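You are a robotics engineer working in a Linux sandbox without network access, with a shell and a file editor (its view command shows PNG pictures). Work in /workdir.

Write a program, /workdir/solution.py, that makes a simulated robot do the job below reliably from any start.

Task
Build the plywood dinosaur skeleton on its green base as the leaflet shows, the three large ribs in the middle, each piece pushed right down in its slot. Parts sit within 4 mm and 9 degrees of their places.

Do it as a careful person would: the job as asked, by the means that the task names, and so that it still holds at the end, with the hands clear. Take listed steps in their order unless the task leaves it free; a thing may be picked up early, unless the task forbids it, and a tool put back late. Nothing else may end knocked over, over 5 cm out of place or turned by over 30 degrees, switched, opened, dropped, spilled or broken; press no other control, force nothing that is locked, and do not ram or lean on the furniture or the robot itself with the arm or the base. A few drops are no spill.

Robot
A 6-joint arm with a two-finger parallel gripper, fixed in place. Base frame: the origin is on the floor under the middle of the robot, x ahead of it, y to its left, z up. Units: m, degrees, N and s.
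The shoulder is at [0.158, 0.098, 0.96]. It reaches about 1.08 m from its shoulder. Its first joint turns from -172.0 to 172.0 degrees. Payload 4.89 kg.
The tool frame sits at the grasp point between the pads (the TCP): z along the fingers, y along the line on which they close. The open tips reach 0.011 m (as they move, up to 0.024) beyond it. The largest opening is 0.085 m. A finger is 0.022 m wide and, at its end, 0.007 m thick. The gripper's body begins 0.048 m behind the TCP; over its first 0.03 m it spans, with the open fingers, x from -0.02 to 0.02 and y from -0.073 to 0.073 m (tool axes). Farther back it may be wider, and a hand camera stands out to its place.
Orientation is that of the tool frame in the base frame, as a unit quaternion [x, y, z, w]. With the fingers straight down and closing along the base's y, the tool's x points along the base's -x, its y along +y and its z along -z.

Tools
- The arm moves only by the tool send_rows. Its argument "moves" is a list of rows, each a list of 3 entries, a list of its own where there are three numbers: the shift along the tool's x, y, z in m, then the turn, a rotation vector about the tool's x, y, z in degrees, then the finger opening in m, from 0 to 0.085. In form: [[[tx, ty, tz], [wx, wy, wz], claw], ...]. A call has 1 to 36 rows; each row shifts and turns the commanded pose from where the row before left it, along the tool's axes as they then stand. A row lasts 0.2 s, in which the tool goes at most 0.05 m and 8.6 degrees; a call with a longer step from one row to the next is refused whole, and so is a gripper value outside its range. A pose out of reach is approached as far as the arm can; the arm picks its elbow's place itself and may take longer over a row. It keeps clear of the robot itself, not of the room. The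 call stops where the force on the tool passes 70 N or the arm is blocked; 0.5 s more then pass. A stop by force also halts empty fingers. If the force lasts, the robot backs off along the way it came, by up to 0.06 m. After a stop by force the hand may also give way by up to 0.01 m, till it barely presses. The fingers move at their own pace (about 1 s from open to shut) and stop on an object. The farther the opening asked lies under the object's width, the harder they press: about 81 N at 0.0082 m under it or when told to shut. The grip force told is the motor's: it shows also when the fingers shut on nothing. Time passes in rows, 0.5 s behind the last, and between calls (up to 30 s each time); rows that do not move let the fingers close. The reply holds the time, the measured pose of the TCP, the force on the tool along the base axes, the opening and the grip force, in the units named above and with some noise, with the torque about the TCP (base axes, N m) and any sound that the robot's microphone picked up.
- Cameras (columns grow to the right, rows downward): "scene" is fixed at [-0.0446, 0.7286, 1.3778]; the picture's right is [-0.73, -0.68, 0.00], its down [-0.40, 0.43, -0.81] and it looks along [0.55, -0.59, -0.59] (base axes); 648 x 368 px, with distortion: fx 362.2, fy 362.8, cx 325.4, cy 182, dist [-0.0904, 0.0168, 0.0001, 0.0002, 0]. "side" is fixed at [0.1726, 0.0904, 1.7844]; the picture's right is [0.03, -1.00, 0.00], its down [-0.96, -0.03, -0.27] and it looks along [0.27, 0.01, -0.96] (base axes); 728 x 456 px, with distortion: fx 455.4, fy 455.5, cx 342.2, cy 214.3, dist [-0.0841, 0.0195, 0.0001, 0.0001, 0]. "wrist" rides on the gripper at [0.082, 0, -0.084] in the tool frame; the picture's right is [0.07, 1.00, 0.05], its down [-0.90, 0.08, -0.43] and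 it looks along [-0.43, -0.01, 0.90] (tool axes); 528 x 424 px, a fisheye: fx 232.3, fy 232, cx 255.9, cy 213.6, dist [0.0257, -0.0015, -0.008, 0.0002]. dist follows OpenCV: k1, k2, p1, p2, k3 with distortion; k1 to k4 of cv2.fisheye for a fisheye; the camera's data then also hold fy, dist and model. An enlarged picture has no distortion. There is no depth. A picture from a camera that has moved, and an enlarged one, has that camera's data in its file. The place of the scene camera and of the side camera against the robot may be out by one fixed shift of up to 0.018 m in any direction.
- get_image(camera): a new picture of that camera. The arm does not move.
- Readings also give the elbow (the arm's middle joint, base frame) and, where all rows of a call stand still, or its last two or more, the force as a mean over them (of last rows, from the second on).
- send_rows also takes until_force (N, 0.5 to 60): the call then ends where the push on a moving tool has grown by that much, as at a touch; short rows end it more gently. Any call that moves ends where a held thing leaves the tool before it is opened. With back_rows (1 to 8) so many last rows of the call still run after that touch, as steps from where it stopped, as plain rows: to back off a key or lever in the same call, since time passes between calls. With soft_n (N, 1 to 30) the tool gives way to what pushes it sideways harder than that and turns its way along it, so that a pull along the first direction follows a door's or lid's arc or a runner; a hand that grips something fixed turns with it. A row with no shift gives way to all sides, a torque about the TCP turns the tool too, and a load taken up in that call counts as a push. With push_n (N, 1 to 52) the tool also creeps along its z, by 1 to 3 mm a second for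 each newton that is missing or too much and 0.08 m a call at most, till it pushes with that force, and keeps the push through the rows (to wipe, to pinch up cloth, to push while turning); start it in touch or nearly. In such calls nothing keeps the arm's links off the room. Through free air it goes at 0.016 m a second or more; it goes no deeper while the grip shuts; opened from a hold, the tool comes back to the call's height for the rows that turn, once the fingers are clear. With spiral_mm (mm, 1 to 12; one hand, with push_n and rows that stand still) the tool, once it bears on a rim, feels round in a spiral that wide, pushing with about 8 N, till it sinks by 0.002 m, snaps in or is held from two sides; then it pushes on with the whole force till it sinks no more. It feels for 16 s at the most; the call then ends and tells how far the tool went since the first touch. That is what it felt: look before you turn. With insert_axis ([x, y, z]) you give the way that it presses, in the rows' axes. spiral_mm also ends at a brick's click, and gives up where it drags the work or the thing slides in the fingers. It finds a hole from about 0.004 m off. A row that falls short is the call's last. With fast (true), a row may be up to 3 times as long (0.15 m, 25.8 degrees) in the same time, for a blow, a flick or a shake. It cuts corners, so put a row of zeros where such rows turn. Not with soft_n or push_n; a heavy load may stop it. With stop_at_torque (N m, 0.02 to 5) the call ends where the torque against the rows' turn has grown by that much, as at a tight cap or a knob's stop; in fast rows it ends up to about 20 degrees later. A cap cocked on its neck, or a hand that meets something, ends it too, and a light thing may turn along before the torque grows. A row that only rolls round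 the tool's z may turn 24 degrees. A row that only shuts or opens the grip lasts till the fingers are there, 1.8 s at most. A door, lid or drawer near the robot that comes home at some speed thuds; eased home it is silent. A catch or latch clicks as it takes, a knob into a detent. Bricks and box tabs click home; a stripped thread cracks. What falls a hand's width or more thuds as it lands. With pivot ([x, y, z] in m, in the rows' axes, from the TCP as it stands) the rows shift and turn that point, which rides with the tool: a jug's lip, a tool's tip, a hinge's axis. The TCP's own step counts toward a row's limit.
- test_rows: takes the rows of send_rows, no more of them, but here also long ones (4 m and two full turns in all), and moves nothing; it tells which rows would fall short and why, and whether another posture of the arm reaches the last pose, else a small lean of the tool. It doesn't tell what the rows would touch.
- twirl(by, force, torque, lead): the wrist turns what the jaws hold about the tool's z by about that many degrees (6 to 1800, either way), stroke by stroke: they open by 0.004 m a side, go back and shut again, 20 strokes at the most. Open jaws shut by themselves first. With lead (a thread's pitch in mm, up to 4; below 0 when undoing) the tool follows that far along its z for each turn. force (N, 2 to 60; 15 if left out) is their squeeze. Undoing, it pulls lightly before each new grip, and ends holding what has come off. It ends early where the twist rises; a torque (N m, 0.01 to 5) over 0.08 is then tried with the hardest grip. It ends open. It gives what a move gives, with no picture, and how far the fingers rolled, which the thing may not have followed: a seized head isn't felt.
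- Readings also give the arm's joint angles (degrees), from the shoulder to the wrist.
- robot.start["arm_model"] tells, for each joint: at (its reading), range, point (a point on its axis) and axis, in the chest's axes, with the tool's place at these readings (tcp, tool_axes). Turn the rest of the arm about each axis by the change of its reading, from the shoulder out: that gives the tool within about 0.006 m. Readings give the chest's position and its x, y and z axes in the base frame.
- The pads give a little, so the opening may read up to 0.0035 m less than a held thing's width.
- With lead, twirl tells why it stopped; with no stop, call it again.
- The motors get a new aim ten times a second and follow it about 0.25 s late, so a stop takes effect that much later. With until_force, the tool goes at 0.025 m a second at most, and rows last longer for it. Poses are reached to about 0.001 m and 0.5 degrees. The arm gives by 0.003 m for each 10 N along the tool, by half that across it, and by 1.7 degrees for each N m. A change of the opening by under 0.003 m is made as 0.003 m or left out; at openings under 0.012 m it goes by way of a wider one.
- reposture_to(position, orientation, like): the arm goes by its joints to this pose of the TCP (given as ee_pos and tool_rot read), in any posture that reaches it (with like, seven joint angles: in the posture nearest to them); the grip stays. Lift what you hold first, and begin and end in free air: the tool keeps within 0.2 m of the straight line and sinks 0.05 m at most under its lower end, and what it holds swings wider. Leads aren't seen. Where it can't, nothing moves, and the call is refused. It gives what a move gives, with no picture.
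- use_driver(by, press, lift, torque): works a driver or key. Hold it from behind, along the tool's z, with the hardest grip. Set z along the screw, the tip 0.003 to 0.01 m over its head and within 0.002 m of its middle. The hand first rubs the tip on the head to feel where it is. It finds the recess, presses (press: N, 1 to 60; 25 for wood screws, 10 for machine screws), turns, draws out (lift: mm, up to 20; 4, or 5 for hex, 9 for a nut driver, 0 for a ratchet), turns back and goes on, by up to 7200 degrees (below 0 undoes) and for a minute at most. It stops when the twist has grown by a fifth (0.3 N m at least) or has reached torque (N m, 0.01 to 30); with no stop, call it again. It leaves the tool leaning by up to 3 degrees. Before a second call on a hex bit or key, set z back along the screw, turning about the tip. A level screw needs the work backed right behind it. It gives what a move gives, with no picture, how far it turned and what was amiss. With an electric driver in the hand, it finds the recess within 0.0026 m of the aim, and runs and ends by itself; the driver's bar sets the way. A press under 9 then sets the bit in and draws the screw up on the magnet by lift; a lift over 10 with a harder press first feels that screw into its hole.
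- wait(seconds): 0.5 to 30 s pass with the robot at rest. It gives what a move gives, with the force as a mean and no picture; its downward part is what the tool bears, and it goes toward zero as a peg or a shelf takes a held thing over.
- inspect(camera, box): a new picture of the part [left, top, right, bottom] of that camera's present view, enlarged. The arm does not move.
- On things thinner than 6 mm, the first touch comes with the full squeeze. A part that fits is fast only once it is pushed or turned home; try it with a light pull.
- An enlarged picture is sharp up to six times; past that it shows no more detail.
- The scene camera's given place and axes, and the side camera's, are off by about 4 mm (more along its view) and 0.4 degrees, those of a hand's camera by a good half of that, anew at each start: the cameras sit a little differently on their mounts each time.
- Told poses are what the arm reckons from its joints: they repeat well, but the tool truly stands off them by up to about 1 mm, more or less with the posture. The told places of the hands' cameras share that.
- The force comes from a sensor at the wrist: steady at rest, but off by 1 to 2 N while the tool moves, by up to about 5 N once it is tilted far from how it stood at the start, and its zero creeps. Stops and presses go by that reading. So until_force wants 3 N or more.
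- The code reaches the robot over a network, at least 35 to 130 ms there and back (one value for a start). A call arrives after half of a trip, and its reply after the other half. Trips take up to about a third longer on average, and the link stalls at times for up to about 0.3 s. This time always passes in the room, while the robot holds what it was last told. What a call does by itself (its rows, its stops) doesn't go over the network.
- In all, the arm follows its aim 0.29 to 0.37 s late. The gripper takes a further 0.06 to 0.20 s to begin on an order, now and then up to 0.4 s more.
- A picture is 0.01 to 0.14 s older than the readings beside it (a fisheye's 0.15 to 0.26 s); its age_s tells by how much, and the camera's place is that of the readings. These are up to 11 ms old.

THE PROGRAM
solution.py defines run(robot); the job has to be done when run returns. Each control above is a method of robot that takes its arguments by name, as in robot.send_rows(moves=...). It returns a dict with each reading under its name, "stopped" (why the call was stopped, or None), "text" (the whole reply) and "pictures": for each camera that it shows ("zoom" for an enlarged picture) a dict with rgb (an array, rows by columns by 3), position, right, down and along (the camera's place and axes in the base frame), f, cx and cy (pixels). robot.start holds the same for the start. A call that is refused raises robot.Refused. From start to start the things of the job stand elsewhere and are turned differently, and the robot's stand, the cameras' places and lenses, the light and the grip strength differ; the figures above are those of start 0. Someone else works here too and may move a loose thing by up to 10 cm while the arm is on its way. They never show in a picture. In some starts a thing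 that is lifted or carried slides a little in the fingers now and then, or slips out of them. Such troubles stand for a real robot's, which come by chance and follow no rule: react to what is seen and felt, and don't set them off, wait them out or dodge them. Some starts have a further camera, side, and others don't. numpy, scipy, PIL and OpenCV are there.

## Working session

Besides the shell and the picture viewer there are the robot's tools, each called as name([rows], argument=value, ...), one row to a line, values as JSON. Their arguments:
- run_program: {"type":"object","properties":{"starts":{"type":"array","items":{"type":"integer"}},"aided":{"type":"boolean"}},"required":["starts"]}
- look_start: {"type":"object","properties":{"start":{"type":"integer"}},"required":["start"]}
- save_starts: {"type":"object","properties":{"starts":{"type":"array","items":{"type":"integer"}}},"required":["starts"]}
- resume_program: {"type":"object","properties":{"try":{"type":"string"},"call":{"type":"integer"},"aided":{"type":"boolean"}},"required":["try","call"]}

Start 0 reads:
time: 0.0
ee_pos: [0.563, -0.3135, 1.0674]
tool_rot: [0.0, 1.0, 0.0, 0.0]
force: [0.0, 0.0, 0.0]
torque: [0.0, 0.0, 0.0]
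grip_width: 0.0853
grasp_force: 0.1
joint angles: [-45.0, 12.3, 0.0, 87.3, 99.6, 90.0, -45.0]
elbow: [0.1289, -0.0589, 1.3748]
chest position: [0.0, -0.0001, 0.96]
chest axes: [[1.0, -0.0002, 0.0], [0.0002, 1.0, 0.0], [0.0, 0.0, 1.0]]
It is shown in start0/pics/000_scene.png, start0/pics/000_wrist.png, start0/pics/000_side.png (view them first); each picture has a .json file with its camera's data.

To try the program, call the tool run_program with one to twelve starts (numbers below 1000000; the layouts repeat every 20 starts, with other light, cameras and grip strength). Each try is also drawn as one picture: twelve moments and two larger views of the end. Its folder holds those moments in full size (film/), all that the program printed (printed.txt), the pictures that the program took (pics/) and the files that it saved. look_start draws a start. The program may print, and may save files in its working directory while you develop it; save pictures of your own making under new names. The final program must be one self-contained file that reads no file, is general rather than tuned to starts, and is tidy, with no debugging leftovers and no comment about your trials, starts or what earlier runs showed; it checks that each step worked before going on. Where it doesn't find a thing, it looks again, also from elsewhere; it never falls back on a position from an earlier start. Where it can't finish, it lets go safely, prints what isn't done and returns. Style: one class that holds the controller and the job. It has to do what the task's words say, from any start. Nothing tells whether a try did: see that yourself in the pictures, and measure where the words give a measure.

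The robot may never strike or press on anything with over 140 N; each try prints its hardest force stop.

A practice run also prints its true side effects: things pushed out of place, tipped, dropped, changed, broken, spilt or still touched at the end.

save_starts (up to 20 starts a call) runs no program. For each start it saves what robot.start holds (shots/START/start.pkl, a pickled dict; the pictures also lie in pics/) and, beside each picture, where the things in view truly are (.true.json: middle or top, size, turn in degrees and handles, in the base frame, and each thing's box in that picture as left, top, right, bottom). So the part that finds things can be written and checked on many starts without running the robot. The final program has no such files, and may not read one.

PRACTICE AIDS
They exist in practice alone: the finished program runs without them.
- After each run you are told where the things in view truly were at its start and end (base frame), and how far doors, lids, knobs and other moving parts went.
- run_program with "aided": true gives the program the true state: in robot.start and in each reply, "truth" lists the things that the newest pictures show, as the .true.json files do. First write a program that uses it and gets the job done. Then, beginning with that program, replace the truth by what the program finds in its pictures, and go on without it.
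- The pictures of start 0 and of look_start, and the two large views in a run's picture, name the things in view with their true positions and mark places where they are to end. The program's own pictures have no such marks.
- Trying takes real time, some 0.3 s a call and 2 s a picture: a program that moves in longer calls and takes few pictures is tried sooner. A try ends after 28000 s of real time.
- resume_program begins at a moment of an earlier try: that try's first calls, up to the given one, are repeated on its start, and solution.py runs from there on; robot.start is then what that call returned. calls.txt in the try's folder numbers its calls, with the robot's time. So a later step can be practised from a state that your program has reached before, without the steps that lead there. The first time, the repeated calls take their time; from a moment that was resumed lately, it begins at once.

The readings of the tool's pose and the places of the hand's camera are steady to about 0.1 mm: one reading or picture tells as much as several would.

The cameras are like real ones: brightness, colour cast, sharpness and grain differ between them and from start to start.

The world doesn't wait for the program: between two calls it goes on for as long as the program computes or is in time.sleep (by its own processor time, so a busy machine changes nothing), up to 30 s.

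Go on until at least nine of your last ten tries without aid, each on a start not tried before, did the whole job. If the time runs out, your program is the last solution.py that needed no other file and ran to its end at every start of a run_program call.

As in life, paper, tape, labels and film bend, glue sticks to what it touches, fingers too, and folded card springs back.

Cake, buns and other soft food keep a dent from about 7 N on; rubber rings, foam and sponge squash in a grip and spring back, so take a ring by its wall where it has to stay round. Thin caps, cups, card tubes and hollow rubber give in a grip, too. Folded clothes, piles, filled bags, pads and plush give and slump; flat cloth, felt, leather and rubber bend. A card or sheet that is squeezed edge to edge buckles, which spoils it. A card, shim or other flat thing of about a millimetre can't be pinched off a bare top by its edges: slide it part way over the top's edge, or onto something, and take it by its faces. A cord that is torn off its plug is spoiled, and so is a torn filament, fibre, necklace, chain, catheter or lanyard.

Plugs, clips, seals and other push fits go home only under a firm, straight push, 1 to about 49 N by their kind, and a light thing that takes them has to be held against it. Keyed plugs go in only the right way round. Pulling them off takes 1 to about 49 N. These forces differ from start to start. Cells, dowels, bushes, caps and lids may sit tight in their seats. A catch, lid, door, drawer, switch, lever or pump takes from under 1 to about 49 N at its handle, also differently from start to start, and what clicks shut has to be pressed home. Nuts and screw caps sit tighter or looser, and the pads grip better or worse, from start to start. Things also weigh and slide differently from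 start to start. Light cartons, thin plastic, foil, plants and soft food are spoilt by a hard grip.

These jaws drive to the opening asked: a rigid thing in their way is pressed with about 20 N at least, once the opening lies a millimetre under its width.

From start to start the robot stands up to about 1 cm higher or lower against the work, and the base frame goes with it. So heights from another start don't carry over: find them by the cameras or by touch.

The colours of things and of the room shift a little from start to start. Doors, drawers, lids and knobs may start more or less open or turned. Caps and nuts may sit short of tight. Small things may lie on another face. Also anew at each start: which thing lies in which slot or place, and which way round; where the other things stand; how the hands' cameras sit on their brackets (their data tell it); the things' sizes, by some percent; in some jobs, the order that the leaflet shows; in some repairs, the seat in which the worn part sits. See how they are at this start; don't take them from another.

```bash
cd /workdir; ls -laR . | head -50; for f in start0/pics/*.json; do echo $f; cat $f; echo; done; nproc; free -g; python3 -c "import cv2, scipy, numpy; print(cv2.__version__, scipy.__version__, numpy.__version__)"; pip list 2>/dev/null
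```

```text
.:
total 16
drwxr-xr-x  4 agent agent 4096 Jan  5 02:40 .
drwxr-xr-x 22 root  root  4096 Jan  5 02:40 ..
drwxr-xr-x  2 agent agent 4096 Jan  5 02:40 pics
drwxr-xr-x  3 agent agent 4096 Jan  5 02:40 start0

./pics:
total 8
drwxr-xr-x 2 agent agent 4096 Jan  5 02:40 .
drwxr-xr-x 4 agent agent 4096 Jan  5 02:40 ..

./start0:
total 12
drwxr-xr-x 3 agent agent 4096 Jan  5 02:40 .
drwxr-xr-x 4 agent agent 4096 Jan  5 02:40 ..
drwxr-xr-x 2 agent agent 4096 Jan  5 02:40 pics

./start0/pics:
total 1188
drwxr-xr-x 2 agent agent   4096 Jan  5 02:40 .
drwxr-xr-x 3 agent agent   4096 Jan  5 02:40 ..
-rw-r--r-- 1 agent agent    278 Jan  1  1970 000_scene.json
-rw-r--r-- 1 agent agent 369283 Jan  1  1970 000_scene.png
-rw-r--r-- 1 agent agent    276 Jan  1  1970 000_side.json
-rw-r--r-- 1 agent agent 522192 Jan  1  1970 000_side.png
-rw-r--r-- 1 agent agent    274 Jan  1  1970 000_wrist.json
-rw-r--r-- 1 agent agent 298349 Jan  1  1970 000_wrist.png
start0/pics/000_scene.json
{"position": [-0.0446, 0.7286, 1.3778], "right": [-0.7323, -0.6809, 0.0], "down": [-0.4002, 0.4304, -0.8091], "along": [0.5509, -0.5925, -0.5877], "f": 362.2, "cx": 325.4, "cy": 182.0, "fy": 362.8, "dist": [-0.0904, 0.0168, 0.0001, 0.0002, 0], "model": "radial", "age_s": 0.109}
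start0/pics/000_side.json
{"position": [0.1726, 0.0904, 1.7844], "right": [0.0315, -0.9995, 0.0], "down": [-0.9617, -0.0303, -0.2725], "along": [0.2723, 0.0086, -0.9622], "f": 455.4, "cx": 342.2, "cy": 214.3, "fy": 455.5, "dist": [-0.0841, 0.0195, 0.0001, 0.0001, 0], "model": "radial", "age_s": 0.064}
start0/pics/000_wrist.json
{"position": [0.4822, -0.3126, 1.1515], "right": [-0.0701, 0.9965, -0.0444], "down": [0.9004, 0.0824, 0.4272], "along": [0.4294, -0.01, -0.903], "f": 232.3, "cx": 255.9, "cy": 213.6, "fy": 232.0, "dist": [0.0257, -0.0015, -0.008, 0.0002], "model": "fisheye", "age_s": 0.221}
2
               total        used        free      shared  buff/cache   available
Mem:               3           0           3           0           0           3
Swap:              0           0           0
4.12.0 1.16.1 2.3.5
```

View /workdir/start0/pics/000_scene.png

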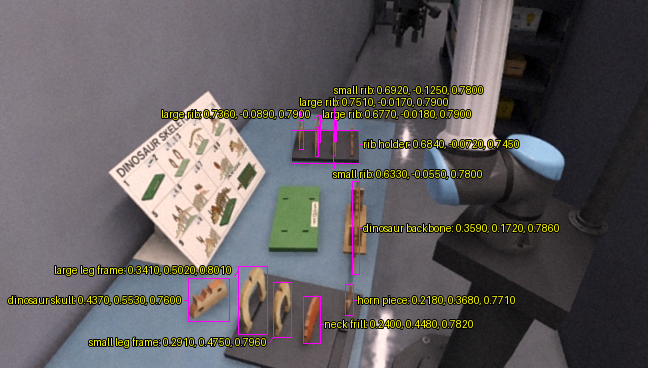

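View /workdir/start0/pics/000_wrist.png

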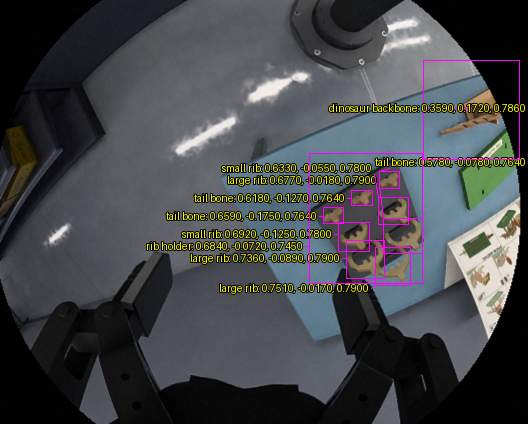

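View /workdir/start0/pics/000_side.png

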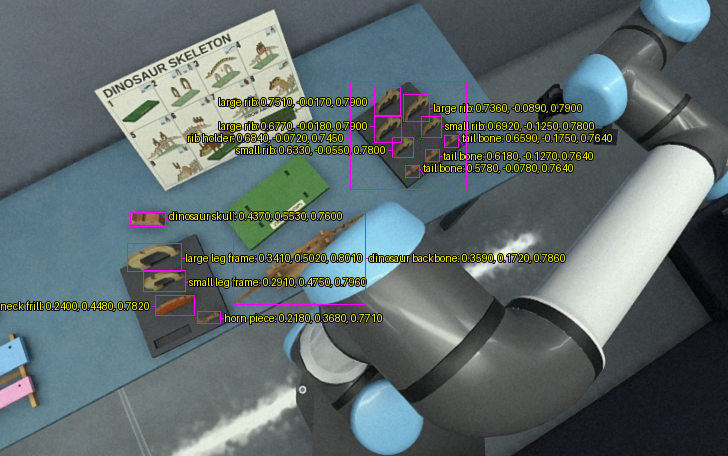

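save_starts(starts=[0,1,2,3,4,5,6,7,8,9,10,11,12,13,14,15,16,17,18,19])

```text
shots/0: start.pkl, pics/000_scene.true.json, pics/000_wrist.true.json, pics/000_side.true.json
shots/1: start.pkl, pics/000_scene.true.json, pics/000_wrist.true.json, pics/000_side.true.json
shots/2: start.pkl, pics/000_scene.true.json, pics/000_wrist.true.json, pics/000_side.true.json
shots/3: start.pkl, pics/000_scene.true.json, pics/000_wrist.true.json, pics/000_side.true.json
shots/4: start.pkl, pics/000_scene.true.json, pics/000_wrist.true.json, pics/000_side.true.json
shots/5: start.pkl, pics/000_scene.true.json, pics/000_wrist.true.json, pics/000_side.true.json
shots/6: start.pkl, pics/000_scene.true.json, pics/000_wrist.true.json, pics/000_side.true.json
shots/7: start.pkl, pics/000_scene.true.json, pics/000_wrist.true.json, pics/000_side.true.json
shots/8: start.pkl, pics/000_scene.true.json, pics/000_wrist.true.json, pics/000_side.true.json
shots/9: start.pkl, pics/000_scene.true.json, pics/000_wrist.true.json, pics/000_side.true.json
shots/10: start.pkl, pics/000_scene.true.json, pics/000_wrist.true.json, pics/000_side.true.json
shots/11: start.pkl, pics/000_scene.true.json, pics/000_wrist.true.json, pics/000_side.true.json
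shots/12: start.pkl, pics/000_scene.true.json, pics/000_wrist.true.json, pics/000_side.true.json
shots/13: start.pkl, pics/000_scene.true.json, pics/000_wrist.true.json, pics/000_side.true.json
shots/14: start.pkl, pics/000_scene.true.json, pics/000_wrist.true.json, pics/000_side.true.json
shots/15: start.pkl, pics/000_scene.true.json, pics/000_wrist.true.json, pics/000_side.true.json
shots/16: start.pkl, pics/000_scene.true.json, pics/000_wrist.true.json, pics/000_side.true.json
shots/17: start.pkl, pics/000_scene.true.json, pics/000_wrist.true.json, pics/000_side.true.json
shots/18: start.pkl, pics/000_scene.true.json, pics/000_wrist.true.json, pics/000_side.true.json
shots/19: start.pkl, pics/000_scene.true.json, pics/000_wrist.true.json, pics/000_side.true.json
```

look_start(start=1)

```text
time: 0.0
ee_pos: [0.1469, 0.4997, 1.0319]
tool_rot: [0.0, 1.0, 0.0, -0.001]
force: [0.0, 0.0, 0.0]
torque: [0.0, 0.0, 0.0]
grip_width: 0.0853
grasp_force: 0.1
joint angles: [64.8, 1.8, 0.0, 104.6, 106.3, 90.0, 64.7]
elbow: [0.0591, 0.0149, 1.3848]
chest position: [-0.0002, 0.0001, 0.9598]
chest axes: [[1.0, 0.0, 0.0], [0.0, 1.0, 0.0], [0.0, 0.0, 1.0]]
pictures: runs/002_start1/pics/000_scene.png, runs/002_start1/pics/000_wrist.png, runs/002_start1/pics/000_side.png
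```

```bash
cd /workdir; ls shots/0 shots/0/pics; for c in scene wrist side; do cat shots/0/pics/000_$c.true.json; echo; done; python3 -c "
import pickle
d=pickle.load(open('shots/0/start.pkl','rb'))
for k,v in d.items():
    if k!='pictures': print(k, v)
    else:
        for c,p in v.items(): print(c,{a:(b if a!='rgb' else b.shape) for a,b in p.items()})
"
```

```text
shots/0:
pics
start.pkl

shots/0/pics:
000_scene.json
000_scene.png
000_scene.true.json
000_side.json
000_side.png
000_side.true.json
000_wrist.json
000_wrist.png
000_wrist.true.json
{"time_s": 0.0, "things": [{"name": "small leg frame", "centre": [0.291, 0.475, 0.796], "size": [0.076, 0.006, 0.104], "yaw": 118.0, "tilt": 0, "foot_top_z": [0.743, 0.848], "box": [273, 282, 291, 337]}, {"name": "large leg frame", "centre": [0.341, 0.502, 0.801], "size": [0.097, 0.006, 0.115], "yaw": 118.0, "tilt": 0, "foot_top_z": [0.743, 0.858], "box": [238, 266, 267, 334]}, {"name": "large rib", "centre": [0.677, -0.018, 0.79], "size": [0.076, 0.006, 0.093], "yaw": 130.0, "tilt": 0, "foot_top_z": [0.743, 0.836], "box": [315, 127, 318, 156]}, {"name": "large rib", "centre": [0.736, -0.089, 0.79], "size": [0.076, 0.006, 0.093], "yaw": 130.0, "tilt": 0, "foot_top_z": [0.743, 0.836], "box": [317, 115, 320, 142]}, {"name": "large rib", "centre": [0.751, -0.017, 0.79], "size": [0.076, 0.006, 0.093], "yaw": 130.0, "tilt": 0, "foot_top_z": [0.743, 0.836], "box": [299, 120, 303, 149]}, {"name": "small rib", "centre": [0.633, -0.055, 0.78], "size": [0.059, 0.006, 0.074], "yaw": 130.0, "tilt": 0, "foot_top_z": [0.743, 0.817], "box": [333, 133, 335, 155]}, {"name": "small rib", "centre": [0.692, -0.125, 0.78], "size": [0.059, 0.006, 0.074], "yaw": 130.0, "tilt": 0, "foot_top_z": [0.743, 0.817], "box": [334, 120, 336, 141]}, {"name":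 "tail bone", "centre": [0.578, -0.078, 0.764], "size": [0.04, 0.006, 0.042], "yaw": 130.0, "tilt": 0, "foot_top_z": [0.743, 0.785]}, {"name": "tail bone", "centre": [0.618, -0.127, 0.764], "size": [0.04, 0.006, 0.042], "yaw": 130.0, "tilt": 0, "foot_top_z": [0.743, 0.785]}, {"name": "tail bone", "centre": [0.659, -0.175, 0.764], "size": [0.04, 0.006, 0.042], "yaw": 130.0, "tilt": 0, "foot_top_z": [0.743, 0.785]}, {"name": "neck frill", "centre": [0.24, 0.448, 0.782], "size": [0.087, 0.006, 0.076], "yaw": 118.0, "tilt": 0, "foot_top_z": [0.743, 0.82], "box": [303, 296, 320, 343]}, {"name": "horn piece", "centre": [0.218, 0.368, 0.771], "size": [0.046, 0.006, 0.054], "yaw": 118.0, "tilt": 0, "foot_top_z": [0.743, 0.798], "box": [345, 284, 353, 315]}, {"name": "dinosaur skull", "centre": [0.437, 0.553, 0.76], "size": [0.084, 0.018, 0.045], "yaw": -90.0, "tilt": 0, "foot_top_z": [0.738, 0.783], "box": [188, 278, 229, 321]}, {"name": "dinosaur backbone", "centre": [0.359, 0.172, 0.786], "size": [0.361, 0.006, 0.075], "yaw": -53.0, "tilt": 0, "foot_top_z": [0.749, 0.824], "box": [352, 181, 359, 274]}, {"name": "rib holder", "centre": [0.684, -0.072, 0.745], "size": [0.191, 0.22, 0.015], "yaw": -50.0, "tilt": 0, "foot_top_z": [0.738, 0.753], "box": [291, 130, 359, 163]}]}
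{"time_s": 0.0, "things": [{"name": "small leg frame", "centre": [0.291, 0.475, 0.796], "size": [0.076, 0.006, 0.104], "yaw": 118.0, "tilt": 0, "foot_top_z": [0.743, 0.848]}, {"name": "large leg frame", "centre": [0.341, 0.502, 0.801], "size": [0.097, 0.006, 0.115], "yaw": 118.0, "tilt": 0, "foot_top_z": [0.743, 0.858]}, {"name": "large rib", "centre": [0.677, -0.018, 0.79], "size": [0.076, 0.006, 0.093], "yaw": 130.0, "tilt": 0, "foot_top_z": [0.743, 0.836], "box": [383, 218, 422, 253]}, {"name": "large rib", "centre": [0.736, -0.089, 0.79], "size": [0.076, 0.006, 0.093], "yaw": 130.0, "tilt": 0, "foot_top_z": [0.743, 0.836], "box": [346, 240, 384, 278]}, {"name": "large rib", "centre": [0.751, -0.017, 0.79], "size": [0.076, 0.006, 0.093], "yaw": 130.0, "tilt": 0, "foot_top_z": [0.743, 0.836], "box": [375, 247, 410, 285]}, {"name": "small rib", "centre": [0.633, -0.055, 0.78], "size": [0.059, 0.006, 0.074], "yaw": 130.0, "tilt": 0, "foot_top_z": [0.743, 0.817], "box": [378, 197, 408, 224]}, {"name": "small rib", "centre": [0.692, -0.125, 0.78], "size": [0.059, 0.006, 0.074], "yaw": 130.0, "tilt": 0, "foot_top_z": [0.743, 0.817], "box": [338, 222, 369, 251]}, {"name": "tail bone", "centre": [0.578, -0.078, 0.764], "size": [0.04, 0.006, 0.042], "yaw": 130.0, "tilt": 0, "foot_top_z": [0.743, 0.785], "box": [379, 171, 399, 188]}, {"name": "tail bone", "centre": [0.618, -0.127, 0.764], "size": [0.04, 0.006, 0.042], "yaw": 130.0, "tilt": 0, "foot_top_z": [0.743, 0.785], "box": [351, 190, 372, 205]}, {"name": "tail bone", "centre": [0.659, -0.175, 0.764], "size": [0.04, 0.006, 0.042], "yaw": 130.0, "tilt": 0, "foot_top_z": [0.743, 0.785], "box": [323, 207, 343, 223]}, {"name": "neck frill", "centre": [0.24, 0.448, 0.782], "size": [0.087, 0.006, 0.076], "yaw": 118.0, "tilt": 0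, "foot_top_z": [0.743, 0.82]}, {"name": "horn piece", "centre": [0.218, 0.368, 0.771], "size": [0.046, 0.006, 0.054], "yaw": 118.0, "tilt": 0, "foot_top_z": [0.743, 0.798]}, {"name": "dinosaur skull", "centre": [0.437, 0.553, 0.76], "size": [0.084, 0.018, 0.045], "yaw": -90.0, "tilt": 0, "foot_top_z": [0.738, 0.783]}, {"name": "dinosaur backbone", "centre": [0.359, 0.172, 0.786], "size": [0.361, 0.006, 0.075], "yaw": -53.0, "tilt": 0, "foot_top_z": [0.749, 0.824], "box": [423, 60, 519, 159]}, {"name": "rib holder", "centre": [0.684, -0.072, 0.745], "size": [0.191, 0.22, 0.015], "yaw": -50.0, "tilt": 0, "foot_top_z": [0.738, 0.753], "box": [309, 153, 422, 283]}]}
{"time_s": 0.0, "things": [{"name": "small leg frame", "centre": [0.291, 0.475, 0.796], "size": [0.076, 0.006, 0.104], "yaw": 118.0, "tilt": 0, "foot_top_z": [0.743, 0.848], "box": [143, 270, 185, 291]}, {"name": "large leg frame", "centre": [0.341, 0.502, 0.801], "size": [0.097, 0.006, 0.115], "yaw": 118.0, "tilt": 0, "foot_top_z": [0.743, 0.858], "box": [127, 243, 181, 271]}, {"name": "large rib", "centre": [0.677, -0.018, 0.79], "size": [0.076, 0.006, 0.093], "yaw": 130.0, "tilt": 0, "foot_top_z": [0.743, 0.836], "box": [374, 115, 401, 142]}, {"name": "large rib", "centre": [0.736, -0.089, 0.79], "size": [0.076, 0.006, 0.093], "yaw": 130.0, "tilt": 0, "foot_top_z": [0.743, 0.836], "box": [403, 94, 429, 121]}, {"name": "large rib", "centre": [0.751, -0.017, 0.79], "size": [0.076, 0.006, 0.093], "yaw": 130.0, "tilt": 0, "foot_top_z": [0.743, 0.836], "box": [374, 87, 400, 116]}, {"name": "small rib", "centre": [0.633, -0.055, 0.78], "size": [0.059, 0.006, 0.074], "yaw": 130.0, "tilt": 0, "foot_top_z": [0.743, 0.817], "box": [392, 137, 413, 157]}, {"name": "small rib", "centre": [0.692, -0.125, 0.78], "size": [0.059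, 0.006, 0.074], "yaw": 130.0, "tilt": 0, "foot_top_z": [0.743, 0.817], "box": [421, 116, 441, 137]}, {"name": "tail bone", "centre": [0.578, -0.078, 0.764], "size": [0.04, 0.006, 0.042], "yaw": 130.0, "tilt": 0, "foot_top_z": [0.743, 0.785], "box": [405, 165, 419, 177]}, {"name": "tail bone", "centre": [0.618, -0.127, 0.764], "size": [0.04, 0.006, 0.042], "yaw": 130.0, "tilt": 0, "foot_top_z": [0.743, 0.785], "box": [425, 149, 439, 161]}, {"name": "tail bone", "centre": [0.659, -0.175, 0.764], "size": [0.04, 0.006, 0.042], "yaw": 130.0, "tilt": 0, "foot_top_z": [0.743, 0.785], "box": [444, 135, 458, 147]}, {"name": "neck frill", "centre": [0.24, 0.448, 0.782], "size": [0.087, 0.006, 0.076], "yaw": 118.0, "tilt": 0, "foot_top_z": [0.743, 0.82], "box": [155, 295, 194, 315]}, {"name": "horn piece", "centre": [0.218, 0.368, 0.771], "size": [0.046, 0.006, 0.054], "yaw": 118.0, "tilt": 0, "foot_top_z": [0.743, 0.798], "box": [197, 311, 220, 323]}, {"name": "dinosaur skull", "centre": [0.437, 0.553, 0.76], "size": [0.084, 0.018, 0.045], "yaw": -90.0, "tilt": 0, "foot_top_z": [0.738, 0.783], "box": [130, 212, 165, 226]}, {"name": "dinosaur backbone", "centre": [0.359, 0.172, 0.786], "size": [0.361, 0.006, 0.075], "yaw": -53.0, "tilt": 0, "foot_top_z": [0.749, 0.824], "box": [233, 213, 365, 304]}, {"name": "rib holder", "centre": [0.684, -0.072, 0.745], "size": [0.191, 0.22, 0.015], "yaw": -50.0, "tilt": 0, "foot_top_z": [0.738, 0.753], "box": [350, 81, 466, 189]}]}
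stopped None
text time: 0.0
ee_pos: [0.563, -0.3135, 1.0674]
tool_rot: [0.0, 1.0, 0.0, 0.0]
force: [0.0, 0.0, 0.0]
torque: [0.0, 0.0, 0.0]
grip_width: 0.0853
grasp_force: 0.1
joint angles: [-45.0, 12.3, 0.0, 87.3, 99.6, 90.0, -45.0]
elbow: [0.1289, -0.0589, 1.3748]
chest position: [0.0, -0.0001, 0.96]
chest axes: [[1.0, -0.0002, 0.0], [0.0002, 1.0, 0.0], [0.0, 0.0, 1.0]]
time 0.0
ee_pos [0.563, -0.3135, 1.0674]
tool_rot [0.0, 1.0, 0.0, 0.0]
force [0.0, 0.0, 0.0]
torque [0.0, 0.0, 0.0]
grip_width 0.0853
grasp_force 0.1
joint angles [-45.0, 12.3, 0.0, 87.3, 99.6, 90.0, -45.0]
elbow [0.1289, -0.0589, 1.3748]
chest position [0.0, -0.0001, 0.96]
chest axes [[1.0, -0.0002, 0.0], [0.0002, 1.0, 0.0], [0.0, 0.0, 1.0]]
scene {'position': array([-0.0446,  0.7286,  1.3778]), 'right': array([-0.7323, -0.6809,  0.    ]), 'down': array([-0.4002,  0.4304, -0.8091]), 'along': array([ 0.5509, -0.5925, -0.5877]), 'f': 362.2, 'cx': 325.4, 'cy': 182.0, 'fy': 362.8, 'dist': array([-0.0904,  0.0168,  0.0001,  0.0002,  0.    ]), 'model': 'radial', 'age_s': 0.109, 'rgb': (368, 648, 3)}
wrist {'position': array([ 0.4822, -0.3126,  1.1515]), 'right': array([-0.0701,  0.9965, -0.0444]), 'down': array([0.9004, 0.0824, 0.4272]), 'along': array([ 0.4294, -0.01  , -0.903 ]), 'f': 232.3, 'cx': 255.9, 'cy': 213.6, 'fy': 232.0, 'dist': array([ 0.0257, -0.0015, -0.008 ,  0.0002]), 'model': 'fisheye', 'age_s': 0.221, 'rgb': (424, 528, 3)}
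side {'position': array([0.1726, 0.0904, 1.7844]), 'right': array([ 0.0315, -0.9995,  0.    ]), 'down': array([-0.9617, -0.0303, -0.2725]), 'along': array([ 0.2723,  0.0086, -0.9622]), 'f': 455.4, 'cx': 342.2, 'cy': 214.3, 'fy': 455.5, 'dist': array([-0.0841,  0.0195,  0.0001,  0.0001,  0.    ]), 'model': 'radial', 'age_s': 0.064, 'rgb': (456, 728, 3)}
arm_model {'at': [-45.0, 12.34, 0.0, 87.29, 99.61, 89.99, -44.99], 'range': [[-170.0, 170.0], [-95.0, 112.0], [0.0, 0.0], [2.0, 164.0], [-66.0, 273.0], [-170.0, 170.0], [-175.0, 175.0]], 'point': [[0.06, 0.0, 0.0], [0.1576, 0.0976, 0.0], [0.1576, 0.0976, 0.0], [0.1292, -0.0593, 0.4152], [0.4025, -0.3326, 0.3495], [0.4923, -0.2427, 0.3495], [0.563, -0.3134, 0.2495]], 'axis': [[0.0, 0.0, 1.0], [0.7071, 0.7072, 0.0], [0.0, 0.0, 0.0], [0.7071, 0.7072, 0.0], [-0.7071, -0.7072, 0.0], [-0.7072, 0.7071, 0.0005], [-0.0002, 0.0005, -1.0]], 'slides': [False, False, False, False, False, False, False], 'tcp': [0.563, -0.3133, 0.1074], 'tool_axes': [[-1.0, 0.0001, 0.0002], [0.0001, 1.0, 0.0005], [-0.0002, 0.0005, -1.0]]}
```

View /workdir/runs/002_start1/pics/000_scene.png

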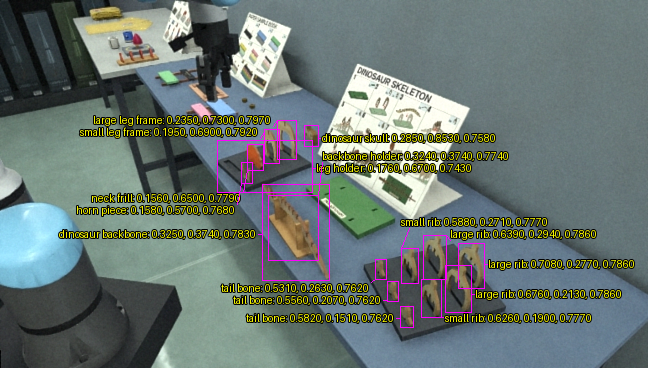

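View /workdir/runs/002_start1/pics/000_side.png

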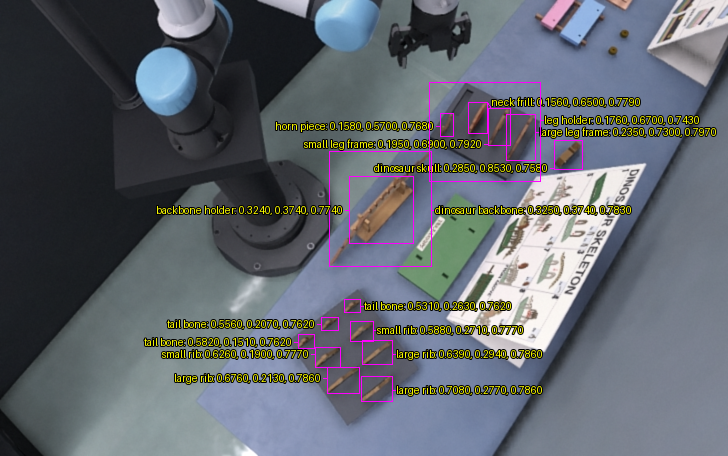

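View /workdir/runs/002_start1/pics/000_wrist.png

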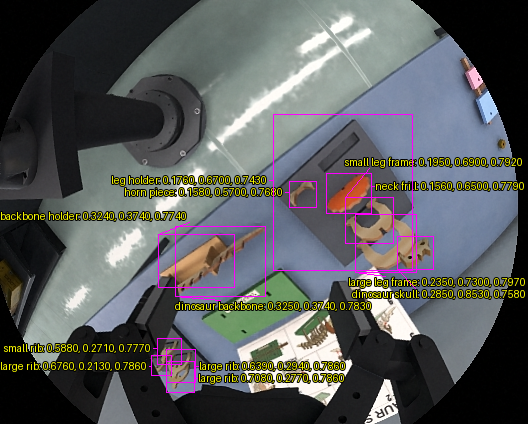

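```bash
cd /workdir; mkdir -p dev; cat > dev/tab.py <<'E'
import json,pickle,numpy as np,cv2
ims={'scene':[],'side':[],'wrist':[]}
for s in range(20):
    d=pickle.load(open(f'shots/{s}/start.pkl','rb'))
    T=json.load(open(f'shots/{s}/pics/000_scene.true.json'))['things']
    print('== start',s,d['ee_pos'],d['tool_rot'],d['joint angles'],list(d['pictures']), np.round(d['arm_model']['point'][:2],3).tolist())
    if s in (1,2,3,4):
      for t in T: print('  ',t['name'],t['centre'],t['size'],t['yaw'],t['tilt'],t['foot_top_z'],{k:v for k,v in t.items() if k not in('name','centre','size','yaw','tilt','foot_top_z','box')})
    for c in ims:
        if c in d['pictures']:
            im=cv2.resize(d['pictures'][c]['rgb'],(480,300),interpolation=cv2.INTER_AREA)
        else: im=np.zeros((300,480,3),np.uint8)
        cv2.putText(im,str(s),(5,25),0,1,(255,255,0),2)
        ims[c].append(im)
for c in ims:
    M=np.vstack([np.hstack(ims[c][i*4:i*4+4]) for i in range(5)])
    cv2.imwrite(f'dev/m_{c}.png',M[:,:,::-1])
E
python3 dev/tab.py
```

```text
== start 0 [0.563, -0.3135, 1.0674] [0.0, 1.0, 0.0, 0.0] [-45.0, 12.3, 0.0, 87.3, 99.6, 90.0, -45.0] ['scene', 'wrist', 'side'] [[0.06, 0.0, 0.0], [0.158, 0.098, 0.0]]
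== start 1 [0.1469, 0.4997, 1.0319] [0.0, 1.0, 0.0, -0.001] [64.8, 1.8, 0.0, 104.6, 106.3, 90.0, 64.7] ['scene', 'wrist', 'side'] [[0.06, 0.0, 0.0], [-0.065, 0.059, 0.0]]
   small leg frame [0.195, 0.69, 0.792] [0.074, 0.006, 0.101] 135.0 0 [0.741, 0.843] {}
   large leg frame [0.235, 0.73, 0.797] [0.095, 0.006, 0.112] 135.0 0 [0.741, 0.853] {}
   large rib [0.639, 0.294, 0.786] [0.074, 0.006, 0.09] 115.0 0 [0.741, 0.832] {}
   large rib [0.676, 0.213, 0.786] [0.074, 0.006, 0.09] 115.0 0 [0.741, 0.832] {}
   large rib [0.708, 0.277, 0.786] [0.074, 0.006, 0.09] 115.0 0 [0.741, 0.832] {}
   small rib [0.588, 0.271, 0.777] [0.058, 0.006, 0.072] 115.0 0 [0.741, 0.813] {}
   small rib [0.626, 0.19, 0.777] [0.058, 0.006, 0.072] 115.0 0 [0.741, 0.813] {}
   tail bone [0.531, 0.263, 0.762] [0.039, 0.006, 0.041] 115.0 0 [0.741, 0.782] {}
   tail bone [0.556, 0.207, 0.762] [0.039, 0.006, 0.041] 115.0 0 [0.741, 0.782] {}
   tail bone [0.582, 0.151, 0.762] [0.039, 0.006, 0.041] 115.0 0 [0.741, 0.782] {}
   neck frill [0.156, 0.65, 0.779] [0.085, 0.006, 0.074] 135.0 0 [0.741, 0.816] {}
   horn piece [0.158, 0.57, 0.768] [0.045, 0.006, 0.053] 135.0 0 [0.741, 0.794] {}
   dinosaur skull [0.285, 0.853, 0.758] [0.082, 0.017, 0.044] -60.0 0 [0.736, 0.779] {}
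   dinosaur backbone [0.325, 0.374, 0.783] [0.351, 0.006, 0.073] -53.0 0 [0.747, 0.819] {}
   leg holder [0.176, 0.67, 0.743] [0.186, 0.214, 0.015] -45.0 0 [0.736, 0.751] {}
   backbone holder [0.324, 0.374, 0.774] [0.167, 0.052, 0.077] -53.0 0 [0.736, 0.813] {}
== start 2 [0.4747, 0.3621, 1.019] [-0.001, 1.0, 0.0, -0.001] [27.0, 8.2, 0.0, 99.5, 107.7, 90.0, 26.9] ['scene', 'wrist', 'side'] [[0.06, 0.0, 0.0], [-0.003, 0.123, 0.0]]
   small leg frame [0.257, 0.614, 0.795] [0.076, 0.006, 0.103] 135.0 0 [0.744, 0.846] {}
   large leg frame [0.297, 0.654, 0.8] [0.096, 0.006, 0.113] 135.0 0 [0.744, 0.857] {}
   large rib [0.647, 0.156, 0.789] [0.076, 0.006, 0.092] 118.0 0 [0.744, 0.835] {}
   large rib [0.689, 0.076, 0.789] [0.076, 0.006, 0.092] 118.0 0 [0.744, 0.835] {}
   large rib [0.718, 0.142, 0.789] [0.076, 0.006, 0.092] 118.0 0 [0.744, 0.835] {}
   small rib [0.597, 0.13, 0.78] [0.059, 0.006, 0.073] 118.0 0 [0.744, 0.816] {}
   small rib [0.639, 0.049, 0.78] [0.059, 0.006, 0.073] 118.0 0 [0.744, 0.816] {}
   tail bone [0.539, 0.118, 0.764] [0.04, 0.006, 0.042] 118.0 0 [0.744, 0.785] {}
   tail bone [0.568, 0.063, 0.764] [0.04, 0.006, 0.042] 118.0 0 [0.744, 0.785] {}
   tail bone [0.597, 0.008, 0.764] [0.04, 0.006, 0.042] 118.0 0 [0.744, 0.785] {}
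   neck frill [0.217, 0.574, 0.781] [0.086, 0.006, 0.076] 135.0 0 [0.744, 0.819] {}
   horn piece [0.218, 0.493, 0.77] [0.045, 0.006, 0.054] 135.0 0 [0.744, 0.797] {}
   dinosaur skull [0.092, 0.523, 0.76] [0.083, 0.017, 0.044] 134.0 0 [0.738, 0.782] {}
   dinosaur backbone [0.347, 0.246, 0.786] [0.357, 0.006, 0.074] -61.0 0 [0.749, 0.823] {}
   skeleton base [0.439, 0.359, 0.745] [0.236, 0.113, 0.015] -67.0 0 [0.738, 0.753] {}
   leaflet [0.621, 0.518, 0.879] [0.448, 0.206, 0.283] -52.0 0 [0.738, 1.021] {}
== start 3 [0.4536, -0.057, 0.9766] [0.0, 1.0, 0.0, -0.001] [-27.9, -11.4, 0.0, 125.2, 113.7, 90.0, -27.9] ['scene', 'wrist', 'side'] [[0.06, 0.0, 0.0], [0.125, 0.122, 0.0]]
   small leg frame [0.251, 0.544, 0.791] [0.076, 0.006, 0.104] 121.0 0 [0.739, 0.843] {}
   large leg frame [0.3, 0.573, 0.796] [0.097, 0.006, 0.114] 121.0 0 [0.739, 0.853] {}
   large rib [0.693, 0.092, 0.785] [0.076, 0.006, 0.092] 137.0 0 [0.739, 0.831] {}
   large rib [0.76, 0.03, 0.785] [0.076, 0.006, 0.092] 137.0 0 [0.739, 0.831] {}
   large rib [0.765, 0.103, 0.785] [0.076, 0.006, 0.092] 137.0 0 [0.739, 0.831] {}
   small rib [0.654, 0.05, 0.776] [0.059, 0.006, 0.073] 137.0 0 [0.739, 0.812] {}
   small rib [0.721, -0.012, 0.776] [0.059, 0.006, 0.073] 137.0 0 [0.739, 0.812] {}
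   tail bone [0.603, 0.02, 0.76] [0.04, 0.006, 0.042] 137.0 0 [0.739, 0.781] {}
   tail bone [0.649, -0.022, 0.76] [0.04, 0.006, 0.042] 137.0 0 [0.739, 0.781] {}
   tail bone [0.695, -0.065, 0.76] [0.04, 0.006, 0.042] 137.0 0 [0.739, 0.781] {}
   neck frill [0.202, 0.514, 0.777] [0.087, 0.006, 0.076] 121.0 0 [0.739, 0.815] {}
   horn piece [0.183, 0.435, 0.766] [0.046, 0.006, 0.054] 121.0 0 [0.739, 0.793] {}
   dinosaur skull [0.226, 0.333, 0.756] [0.084, 0.018, 0.045] -133.0 0 [0.733, 0.778] {}
   dinosaur backbone [0.377, 0.114, 0.782] [0.359, 0.006, 0.074] -47.0 0 [0.745, 0.819] {}
   backbone holder [0.376, 0.115, 0.773] [0.171, 0.053, 0.079] -47.0 0 [0.733, 0.812] {}
   rib holder [0.707, 0.04, 0.741] [0.19, 0.219, 0.015] -43.0 0 [0.733, 0.748] {}
== start 4 [0.5103, -0.3373, 1.0694] [0.0, 1.0, -0.001, 0.001] [-50.6, 8.1, 0.0, 92.1, 100.3, 90.0, -50.6] ['scene', 'wrist', 'side'] [[0.06, 0.0, 0.0], [0.167, 0.088, 0.0]]
   small leg frame [0.384, 0.408, 0.809] [0.083, 0.006, 0.113] 105.0 0 [0.752, 0.865] {}
   large leg frame [0.444, 0.424, 0.814] [0.106, 0.006, 0.124] 105.0 0 [0.752, 0.877] {}
   large rib [0.714, -0.209, 0.802] [0.083, 0.006, 0.101] 92.0 0 [0.752, 0.853] {}
   large rib [0.717, -0.308, 0.802] [0.083, 0.006, 0.101] 92.0 0 [0.752, 0.853] {}
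   large rib [0.778, -0.257, 0.802] [0.083, 0.006, 0.101] 92.0 0 [0.752, 0.853] {}
   small rib [0.652, -0.21, 0.792] [0.064, 0.006, 0.08] 92.0 0 [0.752, 0.832] {}
   small rib [0.654, -0.31, 0.792] [0.064, 0.006, 0.08] 92.0 0 [0.752, 0.832] {}
   tail bone [0.589, -0.193, 0.775] [0.044, 0.006, 0.046] 92.0 0 [0.752, 0.798] {}
   tail bone [0.591, -0.262, 0.775] [0.044, 0.006, 0.046] 92.0 0 [0.752, 0.798] {}
   tail bone [0.593, -0.33, 0.775] [0.044, 0.006, 0.046] 92.0 0 [0.752, 0.798] {}
   neck frill [0.324, 0.392, 0.794] [0.095, 0.006, 0.083] 105.0 0 [0.752, 0.835] {}
   horn piece [0.28, 0.314, 0.782] [0.05, 0.006, 0.059] 105.0 0 [0.752, 0.811] {}
   dinosaur skull [0.604, 0.119, 0.77] [0.091, 0.019, 0.049] -75.0 0 [0.746, 0.795] {}
   dinosaur backbone [0.383, -0.068, 0.799] [0.392, 0.006, 0.081] -78.0 0 [0.758, 0.839] {}
   rib holder [0.684, -0.259, 0.754] [0.207, 0.239, 0.017] -88.0 0 [0.746, 0.762] {}
   backbone holder [0.383, -0.067, 0.789] [0.187, 0.058, 0.086] -78.0 0 [0.746, 0.832] {}
== start 5 [0.2358, 0.5964, 1.0235] [0.0, 1.0, 0.0, 0.0] [61.1, 17.5, 0.0, 87.2, 104.8, 90.0, 61.1] ['scene', 'wrist', 'side'] [[0.06, 0.0, 0.0], [-0.061, 0.067, 0.0]]
== start 6 [0.6207, -0.1214, 1.0709] [0.0, 1.0, 0.001, 0.001] [-25.8, 9.7, 0.0, 90.1, 99.7, 89.9, -25.8] ['scene', 'wrist', 'side'] [[0.06, 0.0, 0.0], [0.12, 0.124, 0.0]]
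== start 7 [0.5441, 0.134, 1.0003] [0.0, 1.0, 0.0, 0.001] [0.0, 2.5, 0.0, 108.8, 111.4, 90.0, 0.0] ['scene', 'wrist', 'side'] [[0.06, 0.0, 0.0], [0.06, 0.138, 0.0]]
== start 8 [0.4701, -0.2024, 1.0078] [-0.001, 1.0, -0.001, 0.0] [-43.3, -4.2, 0.0, 114.2, 110.1, 90.0, -43.4] ['scene', 'wrist', 'side'] [[0.06, 0.0, 0.0], [0.155, 0.1, 0.0]]
== start 9 [0.5223, 0.2163, 1.079] [-0.001, 1.0, -0.001, 0.0] [9.9, 0.8, 0.0, 98.6, 99.3, 90.1, 9.8] ['scene', 'wrist', 'side'] [[0.06, 0.0, 0.0], [0.036, 0.136, 0.0]]
== start 10 [0.2758, 0.3531, 1.0214] [0.0, 1.0, 0.0, -0.001] [39.7, -11.3, 0.0, 118.1, 106.7, 89.9, 39.7] ['scene', 'wrist', 'side'] [[0.06, 0.0, 0.0], [-0.028, 0.106, 0.0]]
== start 11 [0.6419, -0.0256, 0.982] [-0.001, 1.0, 0.0, -0.001] [-15.8, 14.2, 0.0, 97.9, 112.1, 90.0, -15.9] ['scene', 'wrist', 'side'] [[0.06, 0.0, 0.0], [0.098, 0.133, 0.0]]
== start 12 [0.5688, -0.0634, 1.0418] [0.0, 1.0, 0.0, 0.0] [-22.3, 2.2, 0.0, 102.7, 104.9, 90.0, -22.2] ['scene', 'wrist', 'side'] [[0.06, 0.0, 0.0], [0.112, 0.128, 0.0]]
== start 13 [0.1019, 0.4339, 1.0284] [0.0, 1.0, 0.0, 0.0] [66.6, -8.3, 0.0, 114.6, 106.3, 90.0, 66.5] ['scene', 'wrist', 'side'] [[0.06, 0.0, 0.0], [-0.067, 0.055, 0.0]]
== start 14 [0.2283, 0.4611, 1.0045] [0.001, 1.0, 0.0, 0.0] [54.1, 0.8, 0.0, 109.9, 110.7, 90.0, 54.2] ['scene', 'wrist', 'side'] [[0.06, 0.0, 0.0], [-0.052, 0.081, 0.0]]
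== start 15 [0.3623, 0.3405, 1.0051] [0.001, 1.0, 0.0, 0.0] [31.3, -4.3, 0.0, 114.8, 110.4, 90.0, 31.4] ['scene', 'wrist', 'side'] [[0.06, 0.0, 0.0], [-0.012, 0.118, 0.0]]
== start 16 [0.5262, 0.2811, 0.9913] [-0.001, 1.0, 0.0, 0.002] [16.8, 8.6, 0.0, 103.4, 112.2, 90.0, 16.7] ['scene', 'wrist', 'side'] [[0.06, 0.0, 0.0], [0.02, 0.132, 0.0]]
== start 17 [0.4088, 0.3551, 0.9898] [0.0, 1.0, 0.0, 0.001] [29.9, 2.5, 0.0, 110.5, 113.0, 90.1, 29.9] ['scene', 'wrist', 'side'] [[0.06, 0.0, 0.0], [-0.009, 0.12, 0.0]]
== start 18 [0.5151, 0.2199, 1.0097] [0.0, 1.0, 0.0, -0.001] [10.4, 2.6, 0.0, 107.2, 109.7, 90.0, 10.5] ['scene', 'wrist', 'side'] [[0.06, 0.0, 0.0], [0.035, 0.136, 0.0]]
== start 19 [0.5915, -0.1532, 1.0111] [-0.001, 1.0, 0.001, 0.0] [-30.1, 8.9, 0.0, 99.9, 108.8, 90.0, -30.2] ['scene', 'wrist', 'side'] [[0.06, 0.0, 0.0], [0.129, 0.119, 0.0]]
```

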